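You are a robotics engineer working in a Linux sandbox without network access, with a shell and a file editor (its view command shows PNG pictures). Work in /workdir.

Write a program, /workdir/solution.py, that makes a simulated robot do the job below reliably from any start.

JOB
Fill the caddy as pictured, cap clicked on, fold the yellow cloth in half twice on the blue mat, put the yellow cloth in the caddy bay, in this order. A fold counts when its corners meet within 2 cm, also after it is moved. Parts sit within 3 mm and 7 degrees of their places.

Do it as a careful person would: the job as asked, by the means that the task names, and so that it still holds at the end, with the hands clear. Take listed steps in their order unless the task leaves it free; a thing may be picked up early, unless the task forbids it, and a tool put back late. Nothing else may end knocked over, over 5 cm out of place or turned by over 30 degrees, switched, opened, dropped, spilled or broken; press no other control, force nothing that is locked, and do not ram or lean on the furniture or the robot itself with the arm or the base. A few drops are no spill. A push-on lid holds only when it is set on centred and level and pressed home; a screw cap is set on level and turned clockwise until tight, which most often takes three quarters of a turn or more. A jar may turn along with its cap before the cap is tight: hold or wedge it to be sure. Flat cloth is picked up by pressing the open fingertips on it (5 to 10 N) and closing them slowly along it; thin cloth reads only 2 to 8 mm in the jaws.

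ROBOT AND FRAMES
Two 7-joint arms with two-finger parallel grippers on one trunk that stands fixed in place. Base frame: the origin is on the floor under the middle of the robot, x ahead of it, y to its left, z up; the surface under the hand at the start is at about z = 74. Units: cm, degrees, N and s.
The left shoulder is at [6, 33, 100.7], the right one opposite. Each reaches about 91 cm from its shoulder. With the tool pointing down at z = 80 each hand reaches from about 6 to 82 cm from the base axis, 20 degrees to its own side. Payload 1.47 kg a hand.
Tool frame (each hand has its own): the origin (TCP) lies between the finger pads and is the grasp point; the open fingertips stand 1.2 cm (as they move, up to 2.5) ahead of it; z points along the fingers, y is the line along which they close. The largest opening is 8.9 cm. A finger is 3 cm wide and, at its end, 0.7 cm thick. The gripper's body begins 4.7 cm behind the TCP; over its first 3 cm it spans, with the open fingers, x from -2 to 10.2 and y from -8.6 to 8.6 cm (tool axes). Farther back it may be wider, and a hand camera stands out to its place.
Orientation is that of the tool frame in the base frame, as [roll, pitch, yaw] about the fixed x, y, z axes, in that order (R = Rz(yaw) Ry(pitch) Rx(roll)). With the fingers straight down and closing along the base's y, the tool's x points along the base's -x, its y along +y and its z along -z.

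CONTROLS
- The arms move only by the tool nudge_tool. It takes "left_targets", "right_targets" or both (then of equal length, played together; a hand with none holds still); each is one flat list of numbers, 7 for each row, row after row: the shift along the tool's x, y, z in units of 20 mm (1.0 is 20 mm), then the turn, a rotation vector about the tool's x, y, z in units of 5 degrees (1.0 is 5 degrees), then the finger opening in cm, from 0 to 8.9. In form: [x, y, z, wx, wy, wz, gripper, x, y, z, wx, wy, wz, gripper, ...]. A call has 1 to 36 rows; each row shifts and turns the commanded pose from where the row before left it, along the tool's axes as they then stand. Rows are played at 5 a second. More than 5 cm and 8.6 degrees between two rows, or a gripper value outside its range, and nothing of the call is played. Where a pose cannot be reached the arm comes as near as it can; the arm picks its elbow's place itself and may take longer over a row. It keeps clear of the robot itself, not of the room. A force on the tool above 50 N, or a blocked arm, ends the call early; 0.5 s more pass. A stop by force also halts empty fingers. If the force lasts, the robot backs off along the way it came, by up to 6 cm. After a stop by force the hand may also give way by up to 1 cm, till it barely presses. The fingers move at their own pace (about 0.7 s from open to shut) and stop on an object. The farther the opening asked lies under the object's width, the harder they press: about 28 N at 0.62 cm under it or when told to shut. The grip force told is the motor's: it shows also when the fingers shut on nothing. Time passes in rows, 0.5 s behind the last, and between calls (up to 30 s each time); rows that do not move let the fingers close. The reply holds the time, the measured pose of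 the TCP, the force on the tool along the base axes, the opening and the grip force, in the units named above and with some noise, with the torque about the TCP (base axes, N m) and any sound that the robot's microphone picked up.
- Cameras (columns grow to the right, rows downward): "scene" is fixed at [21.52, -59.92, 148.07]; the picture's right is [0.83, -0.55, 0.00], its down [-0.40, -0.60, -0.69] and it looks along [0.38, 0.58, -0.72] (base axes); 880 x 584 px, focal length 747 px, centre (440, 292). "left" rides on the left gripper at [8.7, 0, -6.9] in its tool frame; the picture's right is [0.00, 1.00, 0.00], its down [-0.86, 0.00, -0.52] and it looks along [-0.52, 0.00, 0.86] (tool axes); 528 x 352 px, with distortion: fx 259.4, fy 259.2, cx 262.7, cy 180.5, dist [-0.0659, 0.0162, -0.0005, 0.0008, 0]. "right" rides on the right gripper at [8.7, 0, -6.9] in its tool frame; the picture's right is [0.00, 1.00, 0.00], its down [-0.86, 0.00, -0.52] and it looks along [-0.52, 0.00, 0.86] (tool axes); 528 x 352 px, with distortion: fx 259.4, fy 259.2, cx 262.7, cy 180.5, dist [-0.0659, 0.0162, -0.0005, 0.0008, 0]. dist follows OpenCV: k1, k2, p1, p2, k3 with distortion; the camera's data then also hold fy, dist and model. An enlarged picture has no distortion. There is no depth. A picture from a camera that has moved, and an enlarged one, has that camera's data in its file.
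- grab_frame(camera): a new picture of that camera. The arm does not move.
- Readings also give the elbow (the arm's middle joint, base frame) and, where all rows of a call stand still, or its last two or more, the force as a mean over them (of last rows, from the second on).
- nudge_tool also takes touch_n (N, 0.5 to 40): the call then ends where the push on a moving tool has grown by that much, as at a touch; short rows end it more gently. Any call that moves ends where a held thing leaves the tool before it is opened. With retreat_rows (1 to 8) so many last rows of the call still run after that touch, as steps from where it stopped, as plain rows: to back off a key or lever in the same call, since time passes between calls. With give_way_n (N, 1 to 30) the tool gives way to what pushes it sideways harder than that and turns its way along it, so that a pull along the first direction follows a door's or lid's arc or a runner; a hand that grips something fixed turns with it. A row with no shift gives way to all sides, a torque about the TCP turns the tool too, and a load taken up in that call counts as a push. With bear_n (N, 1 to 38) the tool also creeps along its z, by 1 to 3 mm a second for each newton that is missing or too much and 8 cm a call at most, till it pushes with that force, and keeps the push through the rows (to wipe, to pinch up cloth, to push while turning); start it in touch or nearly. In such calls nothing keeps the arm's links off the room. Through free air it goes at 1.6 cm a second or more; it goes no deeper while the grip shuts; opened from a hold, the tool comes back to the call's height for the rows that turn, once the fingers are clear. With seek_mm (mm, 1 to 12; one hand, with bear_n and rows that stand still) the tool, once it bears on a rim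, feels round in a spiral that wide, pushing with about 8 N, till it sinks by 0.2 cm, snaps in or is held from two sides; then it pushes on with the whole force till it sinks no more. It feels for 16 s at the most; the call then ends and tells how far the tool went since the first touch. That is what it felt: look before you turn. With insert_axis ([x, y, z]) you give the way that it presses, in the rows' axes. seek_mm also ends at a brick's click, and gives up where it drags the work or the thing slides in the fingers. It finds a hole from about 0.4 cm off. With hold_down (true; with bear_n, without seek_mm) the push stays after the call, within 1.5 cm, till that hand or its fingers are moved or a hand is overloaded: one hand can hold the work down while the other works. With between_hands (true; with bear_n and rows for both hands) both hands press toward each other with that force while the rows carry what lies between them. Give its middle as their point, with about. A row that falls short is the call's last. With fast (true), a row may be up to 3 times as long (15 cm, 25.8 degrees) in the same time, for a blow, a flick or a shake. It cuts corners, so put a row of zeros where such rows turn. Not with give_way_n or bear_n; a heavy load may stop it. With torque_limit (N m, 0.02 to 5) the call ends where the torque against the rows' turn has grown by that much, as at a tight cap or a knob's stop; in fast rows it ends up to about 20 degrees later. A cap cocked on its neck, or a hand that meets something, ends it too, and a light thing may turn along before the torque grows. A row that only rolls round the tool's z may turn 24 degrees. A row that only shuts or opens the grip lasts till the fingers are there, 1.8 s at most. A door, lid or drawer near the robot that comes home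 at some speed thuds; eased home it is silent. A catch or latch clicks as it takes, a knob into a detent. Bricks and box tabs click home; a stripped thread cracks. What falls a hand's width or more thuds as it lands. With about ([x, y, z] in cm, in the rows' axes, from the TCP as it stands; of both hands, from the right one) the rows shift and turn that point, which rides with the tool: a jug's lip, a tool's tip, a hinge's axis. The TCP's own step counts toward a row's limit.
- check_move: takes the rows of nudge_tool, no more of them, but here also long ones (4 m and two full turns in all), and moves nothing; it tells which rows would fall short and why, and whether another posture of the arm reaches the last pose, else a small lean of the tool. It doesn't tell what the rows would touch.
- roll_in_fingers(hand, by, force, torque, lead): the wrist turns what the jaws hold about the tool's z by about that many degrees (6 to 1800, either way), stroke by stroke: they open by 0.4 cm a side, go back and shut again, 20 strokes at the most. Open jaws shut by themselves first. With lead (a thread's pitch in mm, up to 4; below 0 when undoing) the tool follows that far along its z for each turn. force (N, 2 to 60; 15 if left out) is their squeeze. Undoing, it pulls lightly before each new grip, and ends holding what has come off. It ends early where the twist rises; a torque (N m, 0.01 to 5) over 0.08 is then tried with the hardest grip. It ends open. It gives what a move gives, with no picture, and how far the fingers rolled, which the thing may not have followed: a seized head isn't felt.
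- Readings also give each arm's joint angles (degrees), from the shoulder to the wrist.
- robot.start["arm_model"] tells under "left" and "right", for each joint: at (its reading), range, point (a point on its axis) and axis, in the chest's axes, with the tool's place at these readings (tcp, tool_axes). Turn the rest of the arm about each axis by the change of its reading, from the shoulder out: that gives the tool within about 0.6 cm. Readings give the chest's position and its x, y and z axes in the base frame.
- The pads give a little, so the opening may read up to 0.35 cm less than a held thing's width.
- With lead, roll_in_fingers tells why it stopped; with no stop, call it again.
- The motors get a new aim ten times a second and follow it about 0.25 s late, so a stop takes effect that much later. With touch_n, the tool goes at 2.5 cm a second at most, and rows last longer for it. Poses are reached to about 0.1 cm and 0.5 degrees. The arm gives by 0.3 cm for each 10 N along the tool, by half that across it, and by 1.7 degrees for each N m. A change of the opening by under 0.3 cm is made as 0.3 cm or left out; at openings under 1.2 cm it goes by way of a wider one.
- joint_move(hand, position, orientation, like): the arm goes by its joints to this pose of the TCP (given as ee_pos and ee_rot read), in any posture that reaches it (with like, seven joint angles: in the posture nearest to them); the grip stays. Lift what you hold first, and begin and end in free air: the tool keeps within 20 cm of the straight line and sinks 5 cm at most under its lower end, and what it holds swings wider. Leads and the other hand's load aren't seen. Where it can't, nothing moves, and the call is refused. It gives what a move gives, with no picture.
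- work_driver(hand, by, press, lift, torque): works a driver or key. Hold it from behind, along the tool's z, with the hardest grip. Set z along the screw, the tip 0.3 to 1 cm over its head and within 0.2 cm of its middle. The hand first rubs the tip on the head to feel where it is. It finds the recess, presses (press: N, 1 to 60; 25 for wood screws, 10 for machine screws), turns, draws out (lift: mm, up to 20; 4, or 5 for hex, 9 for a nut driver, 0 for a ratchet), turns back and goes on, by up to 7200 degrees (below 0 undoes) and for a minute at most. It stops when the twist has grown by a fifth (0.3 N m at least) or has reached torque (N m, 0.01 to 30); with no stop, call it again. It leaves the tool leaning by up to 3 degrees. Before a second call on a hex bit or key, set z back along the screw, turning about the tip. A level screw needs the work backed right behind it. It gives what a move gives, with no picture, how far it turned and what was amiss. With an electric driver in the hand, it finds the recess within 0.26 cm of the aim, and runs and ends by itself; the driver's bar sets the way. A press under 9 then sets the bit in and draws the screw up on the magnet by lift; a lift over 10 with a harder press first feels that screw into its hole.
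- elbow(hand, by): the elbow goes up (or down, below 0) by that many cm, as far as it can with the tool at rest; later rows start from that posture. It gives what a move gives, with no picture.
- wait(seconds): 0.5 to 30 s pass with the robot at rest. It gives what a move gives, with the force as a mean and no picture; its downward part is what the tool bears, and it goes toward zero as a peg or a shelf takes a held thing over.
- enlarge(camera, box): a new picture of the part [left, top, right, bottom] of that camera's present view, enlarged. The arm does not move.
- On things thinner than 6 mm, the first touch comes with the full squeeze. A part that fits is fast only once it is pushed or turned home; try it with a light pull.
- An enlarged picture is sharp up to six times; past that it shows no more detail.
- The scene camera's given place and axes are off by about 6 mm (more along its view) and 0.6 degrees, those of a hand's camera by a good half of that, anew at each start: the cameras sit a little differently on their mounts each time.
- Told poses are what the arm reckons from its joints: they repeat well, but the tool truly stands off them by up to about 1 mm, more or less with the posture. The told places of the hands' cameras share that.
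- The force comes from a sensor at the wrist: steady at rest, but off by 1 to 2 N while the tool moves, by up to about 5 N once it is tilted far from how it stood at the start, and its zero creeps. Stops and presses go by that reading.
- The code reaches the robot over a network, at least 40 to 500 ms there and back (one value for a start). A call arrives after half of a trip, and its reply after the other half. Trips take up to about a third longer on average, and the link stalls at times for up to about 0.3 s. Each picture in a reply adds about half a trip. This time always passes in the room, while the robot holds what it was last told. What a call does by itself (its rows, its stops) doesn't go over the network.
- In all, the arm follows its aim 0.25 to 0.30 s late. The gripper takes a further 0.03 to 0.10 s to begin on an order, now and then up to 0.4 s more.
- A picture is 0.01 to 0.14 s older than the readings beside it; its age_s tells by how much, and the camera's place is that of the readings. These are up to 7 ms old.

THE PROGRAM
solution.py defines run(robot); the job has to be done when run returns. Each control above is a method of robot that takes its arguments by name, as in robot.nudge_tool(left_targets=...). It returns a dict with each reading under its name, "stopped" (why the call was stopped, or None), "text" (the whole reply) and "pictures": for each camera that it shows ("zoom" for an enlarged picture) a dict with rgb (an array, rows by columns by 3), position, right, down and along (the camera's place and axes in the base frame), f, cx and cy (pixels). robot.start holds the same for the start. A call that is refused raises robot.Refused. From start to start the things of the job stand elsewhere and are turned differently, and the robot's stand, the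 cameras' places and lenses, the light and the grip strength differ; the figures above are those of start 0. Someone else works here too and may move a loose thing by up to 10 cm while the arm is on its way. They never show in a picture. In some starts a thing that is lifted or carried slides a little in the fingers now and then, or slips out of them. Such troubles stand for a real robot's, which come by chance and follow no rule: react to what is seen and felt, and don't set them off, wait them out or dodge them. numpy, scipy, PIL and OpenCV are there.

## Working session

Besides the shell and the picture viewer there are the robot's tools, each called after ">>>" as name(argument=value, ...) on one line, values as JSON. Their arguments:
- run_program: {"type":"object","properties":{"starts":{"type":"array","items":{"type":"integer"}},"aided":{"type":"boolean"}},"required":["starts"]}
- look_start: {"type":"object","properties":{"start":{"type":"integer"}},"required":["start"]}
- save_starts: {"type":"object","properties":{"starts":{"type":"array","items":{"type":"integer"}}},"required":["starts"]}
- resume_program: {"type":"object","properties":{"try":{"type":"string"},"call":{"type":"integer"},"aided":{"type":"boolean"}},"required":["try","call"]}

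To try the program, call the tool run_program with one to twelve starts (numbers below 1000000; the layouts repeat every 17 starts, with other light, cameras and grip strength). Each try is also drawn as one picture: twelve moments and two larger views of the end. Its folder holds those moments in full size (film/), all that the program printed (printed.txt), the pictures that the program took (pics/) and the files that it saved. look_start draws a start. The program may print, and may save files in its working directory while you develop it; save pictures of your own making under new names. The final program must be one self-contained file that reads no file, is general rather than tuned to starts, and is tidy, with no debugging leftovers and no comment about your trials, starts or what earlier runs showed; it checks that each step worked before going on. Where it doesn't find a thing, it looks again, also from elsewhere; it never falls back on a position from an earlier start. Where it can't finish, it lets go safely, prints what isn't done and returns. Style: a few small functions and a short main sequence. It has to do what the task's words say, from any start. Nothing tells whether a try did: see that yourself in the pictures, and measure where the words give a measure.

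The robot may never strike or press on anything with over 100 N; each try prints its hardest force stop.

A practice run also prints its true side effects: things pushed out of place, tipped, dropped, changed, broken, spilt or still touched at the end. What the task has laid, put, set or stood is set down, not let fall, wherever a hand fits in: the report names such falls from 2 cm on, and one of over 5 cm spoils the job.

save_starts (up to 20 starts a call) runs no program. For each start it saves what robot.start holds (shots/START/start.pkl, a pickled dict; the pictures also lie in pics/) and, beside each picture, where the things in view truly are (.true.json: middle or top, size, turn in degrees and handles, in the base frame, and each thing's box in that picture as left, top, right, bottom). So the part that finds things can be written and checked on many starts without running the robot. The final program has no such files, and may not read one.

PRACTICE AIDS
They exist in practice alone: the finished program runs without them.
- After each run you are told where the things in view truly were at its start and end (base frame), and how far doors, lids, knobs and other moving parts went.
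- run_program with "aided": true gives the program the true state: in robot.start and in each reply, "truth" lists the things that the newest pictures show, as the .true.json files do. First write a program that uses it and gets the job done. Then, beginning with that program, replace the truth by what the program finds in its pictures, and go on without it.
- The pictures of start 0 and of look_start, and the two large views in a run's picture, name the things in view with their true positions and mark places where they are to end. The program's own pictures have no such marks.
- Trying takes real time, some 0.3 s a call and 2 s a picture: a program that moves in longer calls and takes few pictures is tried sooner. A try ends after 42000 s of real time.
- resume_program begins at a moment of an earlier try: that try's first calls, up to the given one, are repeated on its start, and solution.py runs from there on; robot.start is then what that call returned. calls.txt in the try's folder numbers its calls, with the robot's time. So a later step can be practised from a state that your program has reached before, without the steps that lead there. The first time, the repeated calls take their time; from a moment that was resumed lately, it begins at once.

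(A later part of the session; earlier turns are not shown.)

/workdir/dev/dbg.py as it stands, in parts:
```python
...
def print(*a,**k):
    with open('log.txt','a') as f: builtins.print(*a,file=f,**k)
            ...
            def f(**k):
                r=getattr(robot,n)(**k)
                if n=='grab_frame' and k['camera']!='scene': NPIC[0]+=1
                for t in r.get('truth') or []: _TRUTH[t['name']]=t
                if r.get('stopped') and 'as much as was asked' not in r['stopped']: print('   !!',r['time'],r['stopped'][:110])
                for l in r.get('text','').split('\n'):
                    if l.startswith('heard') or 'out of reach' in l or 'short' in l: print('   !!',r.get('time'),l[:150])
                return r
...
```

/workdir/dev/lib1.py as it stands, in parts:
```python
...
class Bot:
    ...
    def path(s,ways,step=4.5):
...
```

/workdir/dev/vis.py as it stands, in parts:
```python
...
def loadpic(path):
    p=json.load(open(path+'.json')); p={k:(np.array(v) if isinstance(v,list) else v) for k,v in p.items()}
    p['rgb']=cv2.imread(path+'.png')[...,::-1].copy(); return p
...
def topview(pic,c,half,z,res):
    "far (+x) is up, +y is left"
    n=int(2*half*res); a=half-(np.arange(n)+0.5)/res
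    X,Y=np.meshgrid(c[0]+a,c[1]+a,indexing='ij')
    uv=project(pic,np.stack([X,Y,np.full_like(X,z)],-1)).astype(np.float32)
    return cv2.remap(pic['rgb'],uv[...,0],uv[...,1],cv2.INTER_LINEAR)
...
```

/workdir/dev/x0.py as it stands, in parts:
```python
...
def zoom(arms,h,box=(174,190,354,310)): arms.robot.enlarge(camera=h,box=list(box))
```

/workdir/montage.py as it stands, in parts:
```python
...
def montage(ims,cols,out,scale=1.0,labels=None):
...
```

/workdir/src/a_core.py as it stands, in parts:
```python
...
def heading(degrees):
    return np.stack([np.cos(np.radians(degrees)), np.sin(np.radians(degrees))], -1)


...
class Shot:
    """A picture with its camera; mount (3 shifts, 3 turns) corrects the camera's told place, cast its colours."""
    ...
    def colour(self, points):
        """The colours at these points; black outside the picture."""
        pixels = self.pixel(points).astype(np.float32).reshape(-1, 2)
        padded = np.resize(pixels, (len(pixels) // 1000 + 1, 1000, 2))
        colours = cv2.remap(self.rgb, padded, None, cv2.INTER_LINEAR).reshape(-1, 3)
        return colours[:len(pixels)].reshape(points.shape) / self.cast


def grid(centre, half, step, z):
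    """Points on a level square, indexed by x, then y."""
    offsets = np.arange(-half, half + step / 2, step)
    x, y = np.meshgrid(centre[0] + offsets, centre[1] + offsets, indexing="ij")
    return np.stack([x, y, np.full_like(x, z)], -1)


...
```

```bash
cd /workdir; for f in dev/x.sh dev/dbg.py dev/x0.py dev/v.py dev/m3.py dev/m1.py dev/m4.py dev/dry.py dev/seq.py dev/vis.py; do echo "=== $f"; cat $f; done; ls runs | tail -30
```

```text
=== dev/x.sh
#!/bin/bash
cd /workdir; cat src/[a-y]_*.py dev/dbg.py dev/x0.py "${@/#/dev/}" > solution.py; python3 -m py_compile solution.py
=== dev/dbg.py

import builtins, time
np.set_printoptions(precision=2, suppress=True, linewidth=250, legacy='1.25')
def print(*a,**k):
    with open('log.txt','a') as f: builtins.print(*a,file=f,**k)
_TRUTH={}; NPIC=[-1]; ROUNDS=[0]
def _spy(robot):
    class R:
        start=robot.start; Refused=robot.Refused
        def __getattr__(s,n):
            def f(**k):
                r=getattr(robot,n)(**k)
                if n=='grab_frame' and k['camera']!='scene': NPIC[0]+=1
                for t in r.get('truth') or []: _TRUTH[t['name']]=t
                if r.get('stopped') and 'as much as was asked' not in r['stopped']: print('   !!',r['time'],r['stopped'][:110])
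                for l in r.get('text','').split('\n'):
                    if l.startswith('heard') or 'out of reach' in l or 'short' in l: print('   !!',r.get('time'),l[:150])
                return r
            return f
    for t in robot.start.get('truth') or []: _TRUTH[t['name']]=t
    return R()
def truth(arms,name):
    for n,t in _TRUTH.items():
        if name in n: return [t.get('centre') or t.get('top'),t.get('yaw'),t.get('tilt')]
def own(arms):
    t=_TRUTH.get('yellow cloth')
    if not t: return ''
    c=np.array(t['own_corners']); d=c[:,None]-c
    return '|'+' '.join('%.1f,%.1f,%.1f'%(p[0],p[1],p[2]-74) for p in c)+'| gap %.1f/%.1f'%(length(d[...,:2]).max(),length(d).max())
PARAM={}
=== dev/x0.py
def C(): return np.array(_TRUTH['yellow cloth']['own_corners'])
def W(arms,hands=HANDS): return ' '.join('%s w%.2f f%.0f Fz%.0f'%(h[0],arms.width(h),arms.reply[h+'_finger_force'],arms.force(h)[2]) for h in hands)
def strip():
    "left end, right end of the free edge; unit left; unit ahead"
    c=C()[:,:2]; o=np.argsort(c[:,1]); r,l=c[o[:2]].mean(0),c[o[2:]].mean(0); e=unit(l-r); return l,r,e,-across(e)
def tipat(q,z,yaw,lean,w=3):
    axes=tool_axes(yaw,lean); return at(q,z+1.5*abs(axes[2,0]))-axes[:,2]*fingertip(w)
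def stamp(arms,s=''): print('##',s,'sim',arms.reply['time'],time.strftime('%H:%M:%S'))
def zoom(arms,h,box=(174,190,354,310)): arms.robot.enlarge(camera=h,box=list(box))
=== dev/v.py
VAR={k:dict(zoom=1,rounds=8,attempts=2,deep=16.5,keep=1) for k in range(17)}
for k,short,zend,off in ((0,0.9,1.9,2),(1,0.9,2.6,2),(2,0.9,1.9,1),(3,0.9,1.9,2),(4,0.9,2.6,1),(5,0.9,1.9,3),(7,0.9,2.6,3),(8,0.9,1.9,2),(9,0.9,1.9,1),(11,0.9,2.6,2),(14,0.9,1.9,3),(16,0.9,1.9,2)): VAR[k].update(short=short,zend=zend,off=off)
=== dev/m3.py
MATS={(55,13,56,-10):0,(50,8,52,-12):1,(60,8,72,-27):2,(45,13,48,-19):3,(60,8,64,-29):4,(60,18,65,-13):5,(60,8,67,-20):6,(55,13,58,-24):7,(70,3,74,-17):8,(50,13,54,-9):9,(55,18,60,-13):10,(70,3,75,-28):11,(60,8,63,-15):12,(60,8,66,-17):13,(70,13,75,-18):14,(60,13,66,-15):15,(60,18,67,-6):16}
def layout(bench): return MATS[min(MATS,key=lambda k:length(np.array(k)-np.r_[bench.mat,bench.caddy[:2]]))]
def run(robot):
    arms=Arms(_spy(robot)); stamp(arms); bench=Bench(arms); k=layout(bench); PARAM.update(VAR.get(k,{})); print('LAYOUT',k,PARAM,'edge',bench.edge)
    try:
        if PARAM.get('fill'): fill_caddy(bench); print('FILLED')
        else: bench.loose={}; bench.seated=[*SOCKETED,CAP]
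        fold_and_stow(bench); print('DONE')
    except (Upset,Stuck,robot.Refused) as e: print('END',repr(e))
    stamp(arms)
=== dev/m1.py
def run(robot):
    arms=Arms(_spy(robot))
    try:
        bench=Bench(arms); print('MAT',bench.mat,truth(arms,'blue mat'),truth(arms,'white caddy'))
        fill_caddy(bench)
        print('DONE')
    except (Stuck,Upset,robot.Refused) as e: print('END',repr(e))
=== dev/m4.py
def run(robot):
    arms=Arms(_spy(robot)); global lower_into_seat
    real=lower_into_seat; done=set()
    bench=Bench(arms); print('MAT',bench.mat,truth(arms,'blue mat'),truth(arms,'white caddy'))
    rng=np.random.default_rng(int(abs(bench.caddy[0])*1000))
    def dropper(bench,part,grasp,hold):
        if part.name in done: return real(bench,part,grasp,hold)
        done.add(part.name); s=arms.state('right'); f=rng.uniform(0,0.9); g=np.r_[at(seat_of(part,bench.caddy),CARRY),grasp.yaw,grasp.lean]
        w=lambda f,**k: dict(p=(s[:6]+(g-s[:6])*f)[:3],yaw=(s[:6]+(g-s[:6])*f)[3],lean=(s[:6]+(g-s[:6])*f)[4:6],**k)
        print('DROP',part.name,round(f,2))
        arms.go('right',w(max(f-0.15,0)),w(min(f+0.3,1),grip=2*part.radius+2),{},{},step=3); raise Upset('dropped')
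    lower_into_seat=dropper
    for part in (*SOCKETED,CAP):
        try: put_in_caddy(bench,part); print('OK',part.name)
        except (Stuck,Upset,robot.Refused) as e:
            print('END',part.name,repr(e),truth(arms,part.name))
            if part is SPRAY: return
    if part in bench.seated and not arms.clicked: press_cap(bench); print('CLICKED',arms.clicked)
=== dev/dry.py
import sys,os; sys.path.insert(0,'/workdir/dev'); from mock import *
os.chdir('/workdir/tmp'); src=open('/workdir/solution.py').read().replace("with open('log.txt','a') as f: builtins.print(*a,file=f,**k)","pass")
g={}; exec(compile(src,'/workdir/solution.py','exec'),g)
import json
def T(k):
    o={}
    for f in glob.glob(f'/workdir/shots/{k}/pics/*.true.json'):
        for t in json.load(open(f))['things']: o[t['name']]=t
    return o
def rect(c,d,w):
    o=g['Cloth'].__new__(g['Cloth']); P=np.array([(-d,-w),(d,-w),(d,w),(-d,w),(-d,-w)])/2+c
    o.ring=np.concatenate([np.linspace(a,b,int(np.linalg.norm(b-a)*10),endpoint=False) for a,b in zip(P,P[1:])]); o.area=d*w; o._measure(); return o
class M(Mock):
    low=(9,None)
    def nudge_tool(s,**k):
        rows={h:np.reshape(k[h+'_targets'],(-1,7)) for h in g['HANDS'] if k.get(h+'_targets')}
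        for i in range(len(next(iter(rows.values())))):
            r=Mock.nudge_tool(s,**{h+'_targets':list(v[i]) for h,v in rows.items()}); s.t-=0.9
            for h in rows:
                c=g['clearance'](s.obs,np.array(s.r[h+'_ee_pos']),R.from_euler('xyz',s.r[h+'_ee_rot'],degrees=True).as_matrix(),rows[h][i,6])
                if c<s.low[0]: s.low=(round(c,1),h,np.round(s.r[h+'_ee_pos']))
        s.t+=0.9; return r
for k in range(17):
    t=T(k); m=M('034',0,0.3); arms=g['Arms'](m); b=g['Bench'].__new__(g['Bench']); b.arms=arms
    b.mat=np.array(t['blue mat']['top'][:2]); c=t['white caddy']; b.caddy=np.r_[c['centre'][:2],c['yaw'],0,0]; b.seated=[*g['SOCKETED'],g['CAP']]; b.loose={}; b.edge=b.mat[0]-20.5; b.follow=lambda s:True
    m.obs=b.obstacles()
    for h in g['HANDS']: arms.unwind(h,g['PARK'][h],0)
    w=g['work_place'](b); print('layout',k,w.round(1),'caddy yaw',c['yaw']); size=[29.8,14.7]; last=[None]
    def see(bench,z=0,distance=46):
        hand="left" if bench.cloth[1] > w[1] + 21 else "right"; arms.park_all_but(hand); arms.look_at(hand,bench.cloth,distance)
        c=bench.cloth.copy()
        if last[0] is not None and abs(c[0]-b.edge-size[0]/2+1.9)<1: c[0]=b.edge+size[0]/2-1.9
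        last[0]=c; return rect(c,*size)
    g['see_cloth']=see
    def step(n):
        if m.low[0]<1.5: print('   ',n,'clearance',m.low)
        m.low=(9,None)
    flat=rect(w+(15,14.75),26.4,29.6); assert g['is_flat'](flat)
    for facing,cl in ((180,flat),(90,rect(w+(14,14.75),28,22))):
        p=g['plan_spread'](b,cl,facing,lambda:0)
        if p: g['spread'](b,*p,26.5)
        else: print('   no plan',facing)
        step('spread')
    s=g['fold_once'](b,flat); step('fold1')
    fa=g['slip_out']
    def so(*a): size[0]=14.8; fa(*a)
    g['slip_out']=so
    p=g['fold_again'](b,s,0); g['slip_out']=fa; step('fold2'); p=g['turn_open_side'](b,p); step('turn'); g['lay_in_bay'](b,p,0); step('bay')
    print('   t',round(m.t))
    g['draw_out'](b,rect(b.cloth,14.8,14.8),lambda:0); step('fetch')
    for h in g['HANDS']: arms.park(h)
    g['draw_out'](b,s,lambda:0); step('draw'); g['let_cloth_go'](b)
=== dev/seq.py
import sys,glob,re; sys.path.insert(0,'/workdir'); sys.path.insert(0,'/workdir/dev')
from vis import *
from montage import montage
# usage: seq.py run starts first cols px [half] [montage cols]: top views of the cloth pictures (first<0: from the end)
run=sys.argv[1]; cols=int(sys.argv[4]); first=int(sys.argv[3]); px=int(sys.argv[5]); half=float(sys.argv[6]) if len(sys.argv)>6 else 19; ims=[];lab=[]
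for s in sys.argv[2].split(','):
    d=f'/workdir/runs/{run}_start{s}'; fs=[f for f in sorted(glob.glob(d+'/pics/*.png')) if '/000_' not in f and f.endswith(('left.png','right.png'))]
    log=open(d+'/log.txt').read(); see=re.findall(r'SEE \[\s*(\S+)\s+(\S+?)\s*\]',log)
    ids=re.findall(r'SEE .* #(\d+)',log)
    row=list(zip([fs[int(i)] for i in ids] if ids else fs[7:],see))[first:][:cols]
    for f,c in row: ims.append(topview(loadpic(f[:-4]),np.array(c,float),half,74.2,px/half/2)[:px,:px,::-1].copy()); lab.append(s+':'+f.split('/')[-1][:3])
    if len(sys.argv)<=7:
        for _ in range(cols-len(row)): ims.append(ims[-1]*0); lab.append('')
montage(ims,int(sys.argv[7]) if len(sys.argv)>7 else cols,'/workdir/tmp/m.png',1,lab)
=== dev/vis.py
import cv2, numpy as np, pickle, json
def loadpic(path):
    p=json.load(open(path+'.json')); p={k:(np.array(v) if isinstance(v,list) else v) for k,v in p.items()}
    p['rgb']=cv2.imread(path+'.png')[...,::-1].copy(); return p
def project(pic,P):
    P=np.asarray(P,float); d=P-pic['position']
    z=d@pic['along']; x=d@pic['right']/z; y=d@pic['down']/z
    if 'dist' in pic:
        k1,k2,p1,p2,k3=pic['dist']; r2=x*x+y*y; g=1+k1*r2+k2*r2*r2+k3*r2**3
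        x,y=x*g+2*p1*x*y+p2*(r2+2*x*x), y*g+p1*(r2+2*y*y)+2*p2*x*y
    return np.stack([pic['cx']+pic['f']*x,pic['cy']+pic.get('fy',pic['f'])*y],-1)
def topview(pic,c,half,z,res):
    "far (+x) is up, +y is left"
    n=int(2*half*res); a=half-(np.arange(n)+0.5)/res
    X,Y=np.meshgrid(c[0]+a,c[1]+a,indexing='ij')
    uv=project(pic,np.stack([X,Y,np.full_like(X,z)],-1)).astype(np.float32)
    return cv2.remap(pic['rgb'],uv[...,0],uv[...,1],cv2.INTER_LINEAR)
def truth(i):
    T={}
    for c in ['scene','left','right']:
        for t in json.load(open(f'/workdir/shots/{i}/pics/000_{c}.true.json'))['things']: T[t['name']]=t
    return T
043_start26
043_start28
043_start3
043_start30
043_start31
043_start8
044_start17
044_start18
044_start19
044_start20
044_start21
044_start23
044_start25
044_start27
044_start29
044_start33
044_start5
044_start7
045_start0
045_start1
045_start11
045_start14
045_start16
045_start2
045_start3
045_start4
045_start5
045_start7
045_start8
045_start9
```

```bash
cd /workdir; for s in 0 1 2 3 4 5 7 8 9 11 14 16; do echo "== $s"; ls runs/045_start$s/pics/*zoom.png; grep -E "PACKET|BAY|DONE|END|UPSET" runs/045_start$s/log.txt | cut -c1-260; done; cat montage.py
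```

```text
== 0
runs/045_start0/pics/122_zoom.png
PACKET pose [47.34 17.35  0.  ] strip 30.258937953781718 14.600000000000204 extent [ 0.55 -7.57] [15.38  7.3 ] |62.9,10.1,0.4 61.0,10.6,1.0 62.6,10.6,0.2 61.5,10.0,0.3| gap 2.0/2.1
BAY off [-1.59 -1.37] inward [-1.59 -1.37] |46.2,-9.0,0.6 46.3,-10.7,0.6 48.1,-8.9,1.1 46.7,-10.6,1.1| gap 2.5/2.6
DONE
== 1
runs/045_start1/pics/125_zoom.png
PACKET pose [42.54 14.19  0.  ] strip 29.979984199685482 14.500000000000206 extent [ 0.78 -7.3 ] [15.58  7.4 ] |57.7,6.8,0.4 58.0,7.2,0.7 57.2,7.1,0.8 57.4,7.4,0.2| gap 0.8/0.8
BAY off [-0.96 -0.29] inward [0.96 0.3 ] |44.4,-14.7,0.8 44.8,-15.1,1.1 45.0,-14.3,1.2 44.7,-14.5,0.6| gap 0.8/0.8
DONE
== 2
runs/045_start2/pics/127_zoom.png
PACKET pose [52.39  9.91  0.88] strip 30.159336095874323 14.423166892369654 extent [ 0.37 -7.47] [15.09  7.21] |67.5,2.9,0.8 66.2,3.3,1.2 67.7,3.0,0.2 67.3,2.7,0.7| gap 1.5/1.8
BAY off [-0.6   2.07] inward [-0.6   2.07] |69.1,-33.6,0.8 70.2,-34.2,0.5 69.7,-32.9,1.6 69.6,-33.6,0.9| gap 1.4/1.8
DONE
== 3
runs/045_start3/pics/126_zoom.png
PACKET pose [37.61  9.87  0.33] strip 30.099877493432086 14.600000000000207 extent [ 0.34 -7.42] [15.06  7.34] |52.7,2.4,0.5 52.6,2.8,0.7 52.1,2.7,0.9 52.4,2.6,0.2| gap 0.7/0.8
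BAY off [-0.12  0.53] inward [0.53 0.12] |37.4,-26.5,0.8 38.0,-26.4,0.9 37.9,-25.8,1.2 37.5,-26.3,0.5| gap 0.9/0.9
DONE
== 4
runs/045_start4/pics/128_zoom.png
PACKET pose [52.4   9.85  0.19] strip 29.998320441396146 14.511454258666834 extent [ 0.55 -7.38] [15.18  7.37] |67.5,2.5,0.4 67.4,2.9,0.7 66.8,2.8,1.0 67.3,2.9,0.2| gap 0.8/1.0
BAY off [-0.79 -0.13] inward [0.79 0.13] |60.8,-21.9,0.7 60.6,-22.5,1.0 61.3,-22.4,1.3 61.0,-21.7,0.5| gap 0.9/1.1
DONE
== 5
runs/045_start5/pics/126_zoom.png
PACKET pose [52.42 11.11 -0.03] strip 30.000474404133534 14.676255445631398 extent [ 0.57 -7.7 ] [15.08  7.27] |67.7,3.8,0.4 67.3,3.7,0.7 66.7,3.7,0.9 67.7,4.1,0.2| gap 1.1/1.3
BAY off [-0.14  0.61] inward [0.61 0.14] |53.7,-19.0,0.7 54.2,-18.8,1.0 54.1,-18.1,1.3 53.7,-19.0,0.5| gap 1.0/1.3
DONE
== 7
runs/045_start7/pics/143_zoom.png
PACKET pose [47.8   9.74 -0.71] strip 30.207224057139417 14.639825123767178 extent [ 0.85 -7.57] [15.84  7.69] |62.8,2.9,0.3 62.3,2.5,0.8 63.3,2.2,0.4 62.4,2.6,0.3| gap 1.0/1.1
BAY off [ 0.15 -0.82] inward [ 0.15 -0.82] |54.8,-29.1,1.0 55.1,-30.6,0.5 54.1,-30.5,0.6 54.9,-29.6,0.9| gap 1.6/1.6
DONE
== 8
runs/045_start8/pics/160_zoom.png
PACKET pose [62.56 10.17 -0.5 ] strip 30.399991077893567 14.600000000000207 extent [ 0.62 -7.35] [15.72  8.06] |78.2,2.7,0.5 77.7,3.4,0.4 78.3,5.4,0.2 73.9,6.9,1.6| gap 6.0/6.1
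BAY off [-0.76 -0.44] inward [0.76 0.44] |67.2,-20.9,0.8 67.1,-20.3,0.7 69.8,-21.4,0.6 70.5,-16.6,2.0| gap 5.4/5.6
DONE
== 9
runs/045_start9/pics/160_zoom.png
PACKET pose [42.3  17.22  0.49] strip 30.171868457511408 14.539580023940012 extent [ 0.63 -7.66] [15.4   7.54] |57.8,10.4,0.3 56.6,10.5,1.3 57.4,10.3,0.2 57.1,9.9,0.3| gap 1.2/1.6
BAY off [-0.56  1.33] inward [ 0.56 -1.33] |46.3,-11.9,0.9 46.8,-11.0,1.6 45.8,-11.0,0.6 45.9,-10.9,0.8| gap 1.1/1.4
DONE
== 11
runs/045_start11/pics/164_zoom.png
PACKET pose [62.49 10.07  0.48] strip 30.080601343969914 14.738190392032912 extent [ 0.9  -7.66] [15.95  7.54] |77.8,3.1,1.3 78.5,3.1,0.8 78.3,3.0,0.4 78.2,3.3,0.2| gap 0.7/1.2
BAY off [0.2  0.79] inward [ 0.79 -0.2 ] |64.3,-34.1,1.5 64.4,-34.9,1.3 63.8,-34.6,0.7 63.5,-34.5,0.5| gap 1.0/1.3
DONE
== 14
runs/045_start14/pics/217_zoom.png
PACKET pose [62.52 10.03  0.42] strip 29.83714996834957 14.60800174955821 extent [ 0.37 -7.56] [14.96  7.44] |76.8,3.3,0.8 76.9,3.0,0.6 77.7,3.1,0.4 77.5,2.9,0.2| gap 0.9/1.0
BAY off [0.91 0.07] inward [ 0.07 -0.91] |64.4,-24.1,1.2 64.3,-24.2,1.0 63.2,-24.4,0.6 63.1,-24.1,0.5| gap 1.3/1.5
DONE
== 16
runs/045_start16/pics/130_zoom.png
PACKET pose [52.48 21.85  0.96] strip 29.90117552192222 14.577522595653889 extent [ 0.29 -7.45] [15.22  7.3 ] |67.7,14.8,0.4 67.7,15.2,0.8 67.2,15.4,1.3 67.1,14.9,0.2| gap 0.8/1.2
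BAY off [ 0.41 -0.4 ] inward [ 0.41 -0.4 ] |60.7,-2.8,1.0 60.4,-2.5,0.7 60.1,-2.9,0.6 61.2,-3.2,1.3| gap 1.1/1.3
DONE
import sys,cv2,numpy as np
def montage(ims,cols,out,scale=1.0,labels=None):
    ims=[cv2.imread(i) if isinstance(i,str) else i for i in ims]
    if scale!=1: ims=[cv2.resize(i,None,fx=scale,fy=scale,interpolation=cv2.INTER_AREA if scale<1 else cv2.INTER_CUBIC) for i in ims]
    h=max(i.shape[0] for i in ims);w=max(i.shape[1] for i in ims)
    rows=(len(ims)+cols-1)//cols
    M=np.zeros((rows*h,cols*w,3),np.uint8)
    for k,i in enumerate(ims):
        if i.ndim==2: i=np.dstack([i]*3)
        i=i.copy()
        if labels: cv2.putText(i,str(labels[k]),(4,18),0,0.6,(0,0,255),2)
        M[k//cols*h:k//cols*h+i.shape[0],k%cols*w:k%cols*w+i.shape[1]]=i
    cv2.imwrite(out,M)
```

```bash
cd /workdir; cat > tmp/z1.py <<'E'
import sys,glob,re; sys.path.insert(0,'/workdir'); sys.path.insert(0,'/workdir/dev')
from vis import *
from montage import montage
ims=[];lab=[]
for s in (0,1,2,3,4,5,7,8,9,11,14,16):
    d=f'/workdir/runs/045_start{s}'; f=glob.glob(d+'/pics/*zoom.png')[0]; log=open(d+'/log.txt').read()
    L=log.split('\n'); i=[k for k,l in enumerate(L) if l.startswith('PACKET')][0]
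    c=np.array(re.findall(r'SEE \[\s*(\S+)\s+(\S+?)\s*\]',L[i-1])[0],float)
    p=loadpic(f[:-4]); im=topview(p,c,9,74.6,22)[...,::-1].copy()
    C=np.array([[float(v) for v in t.split(',')] for t in L[i].split('|')[1].split()])
    for q in C: cv2.circle(im,(int((9-(q[1]-c[1]))*22),int((9-(q[0]-c[0]))*22)),3,(255,0,0),-1)
    ims.append(im); lab.append(f'{s} '+L[i].split('|')[2])
print(p['rgb'].shape,p['f'])
montage(ims,4,'tmp/m.png',1,lab)
E
python3 tmp/z1.py
```

```text
(354, 528, 3) 643.2
```

View /workdir/tmp/m.png

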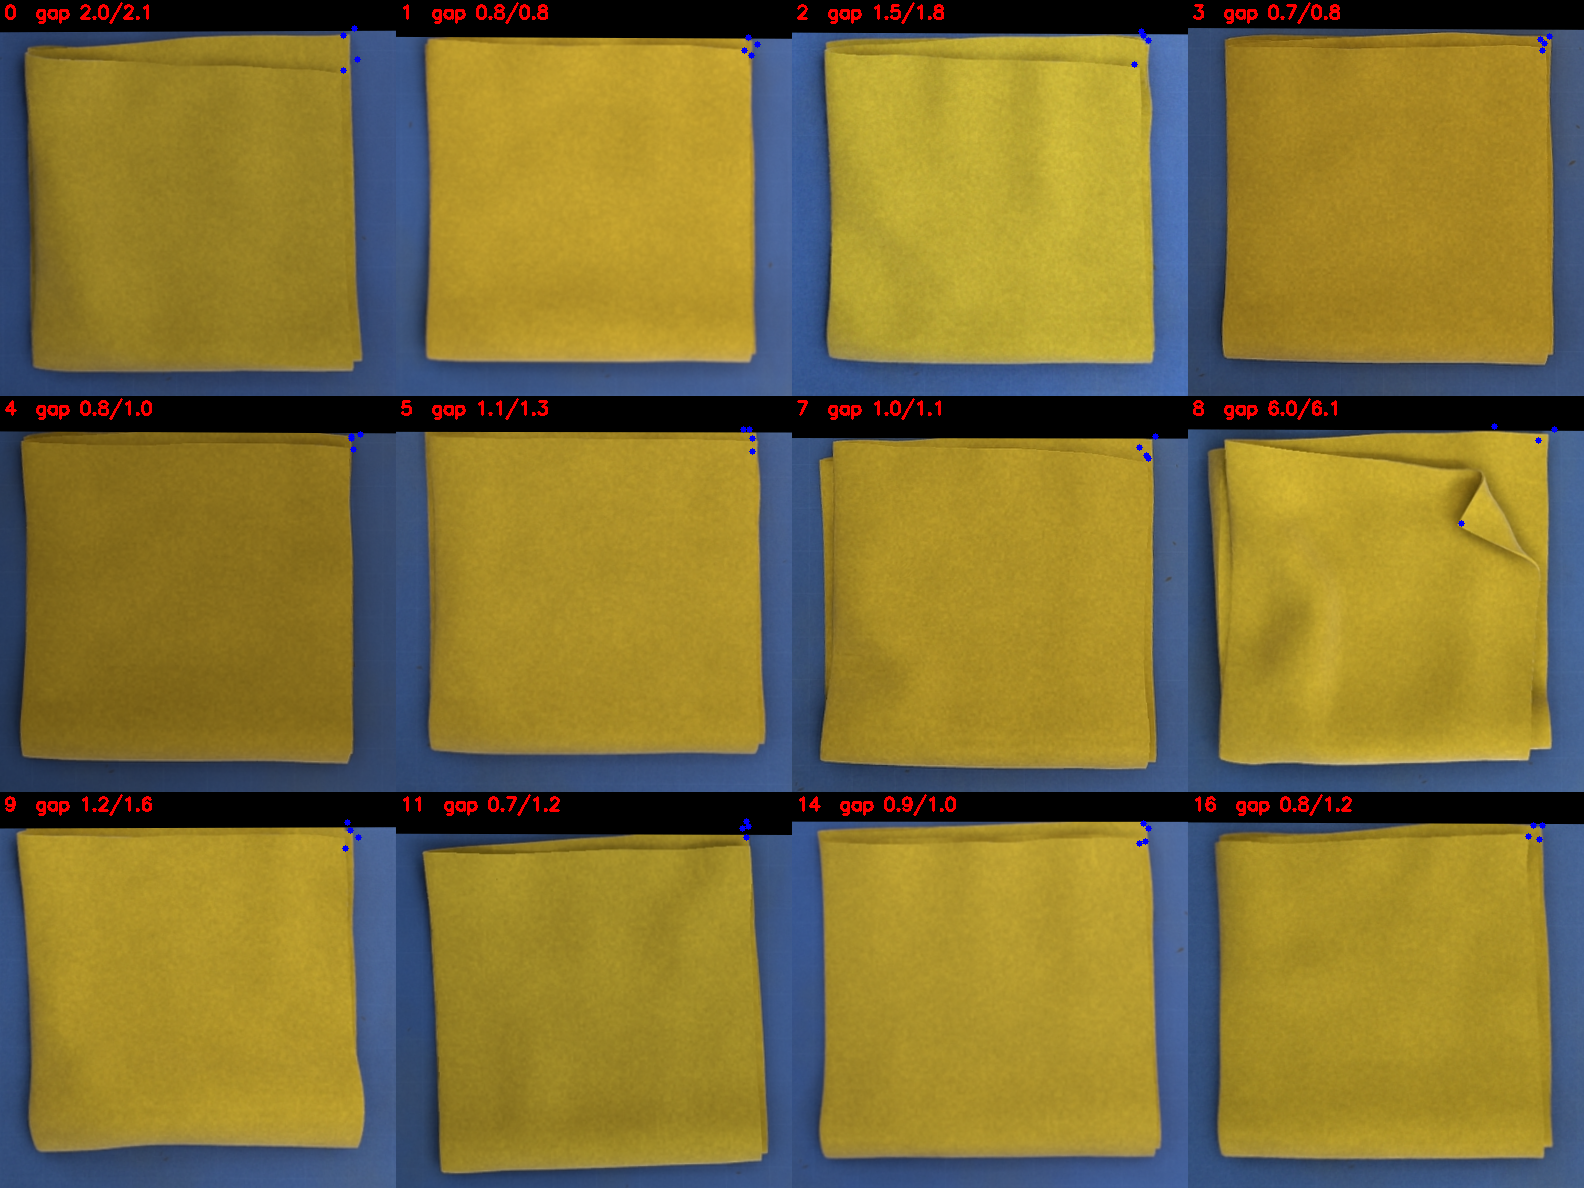

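```bash
cd /workdir; cat > tmp/z2.py <<'E'
import sys,glob,re; sys.path.insert(0,'/workdir'); sys.path.insert(0,'/workdir/dev')
from vis import *
from montage import montage
g={}; exec(open('src/a_core.py').read()+open('src/b_find.py').read(),g); globals().update({k:v for k,v in g.items() if not k.startswith('__')})
def lines(shot,c,z,half=10,step=0.05):
    plan=grid(c,half,step,z); red,green,blue=np.moveaxis(shot.colour(plan),-1,0)
    yellow=((np.minimum(red,green)-blue)/(red+15)>0.4).astype(np.uint8)
    depth=cv2.distanceTransform(yellow,cv2.DIST_L2,5)*step
    grey=np.log(red+green+20)
    x,y=np.mgrid[-24:25,-24:25]
    best=0
    for d in heading(np.arange(0,180,7.5)):
        u,v=x*d[0]+y*d[1],y*d[0]-x*d[1]
        k=np.exp(-u**2/200)*(v*np.exp(-v**2/2/1.2**2)/1.2**3-v*np.exp(-v**2/2/2.4**2)/2.4**3)
        k/=abs(k).sum()/2
        best=np.maximum(best,abs(cv2.filter2D(grey,-1,k.astype(np.float32))))
    return best,depth
ims=[];lab=[]
for s in (0,1,2,3,4,5,7,8,9,11,14,16):
    d=f'/workdir/runs/045_start{s}'; f=glob.glob(d+'/pics/*zoom.png')[0]; log=open(d+'/log.txt').read()
    L=log.split('\n'); i=[k for k,l in enumerate(L) if l.startswith('PACKET')][0]
    c=np.array(re.findall(r'SEE \[\s*(\S+)\s+(\S+?)\s*\]',L[i-1])[0],float)
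    p=loadpic(f[:-4]); sh=Shot(p,np.zeros(6)); b,dp=lines(sh,c,74.6)
    print(s,L[i].split('|')[2],'med %.4f'%np.median(b[dp>2]),['%.3f'%b[(dp>a)].max() for a in (0.6,0.8,1,1.2,1.4,1.6,1.8,2,2.5)])
    ims.append(np.clip(b[::-1,::-1]*255/0.05,0,255).astype(np.uint8)); lab.append(f'{s} '+L[i].split('|')[2])
montage(ims,4,'tmp/m.png',0.8,lab)
E
python3 tmp/z2.py
```

```text
0  gap 2.0/2.1 med 0.0080 ['0.190', '0.147', '0.147', '0.147', '0.099', '0.027', '0.018', '0.018', '0.018']
1  gap 0.8/0.8 med 0.0067 ['0.037', '0.017', '0.015', '0.015', '0.015', '0.015', '0.015', '0.015', '0.015']
2  gap 1.5/1.8 med 0.0088 ['0.170', '0.120', '0.120', '0.081', '0.023', '0.020', '0.020', '0.019', '0.019']
3  gap 0.7/0.8 med 0.0096 ['0.140', '0.024', '0.022', '0.022', '0.022', '0.022', '0.022', '0.022', '0.022']
4  gap 0.8/1.0 med 0.0087 ['0.086', '0.020', '0.020', '0.020', '0.020', '0.020', '0.020', '0.020', '0.020']
5  gap 1.1/1.3 med 0.0081 ['0.023', '0.017', '0.017', '0.017', '0.017', '0.017', '0.017', '0.017', '0.017']
7  gap 1.0/1.1 med 0.0094 ['0.082', '0.071', '0.028', '0.026', '0.022', '0.022', '0.022', '0.021', '0.021']
8  gap 6.0/6.1 med 0.0084 ['0.353', '0.353', '0.335', '0.322', '0.286', '0.246', '0.182', '0.118', '0.034']
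9  gap 1.2/1.6 med 0.0079 ['0.024', '0.018', '0.017', '0.017', '0.017', '0.017', '0.017', '0.017', '0.017']
11  gap 0.7/1.2 med 0.0085 ['0.183', '0.059', '0.023', '0.022', '0.021', '0.021', '0.021', '0.019', '0.019']
14  gap 0.9/1.0 med 0.0072 ['0.118', '0.083', '0.025', '0.018', '0.018', '0.017', '0.015', '0.015', '0.015']
16  gap 0.8/1.2 med 0.0078 ['0.122', '0.031', '0.017', '0.016', '0.016', '0.016', '0.016', '0.016', '0.016']
```

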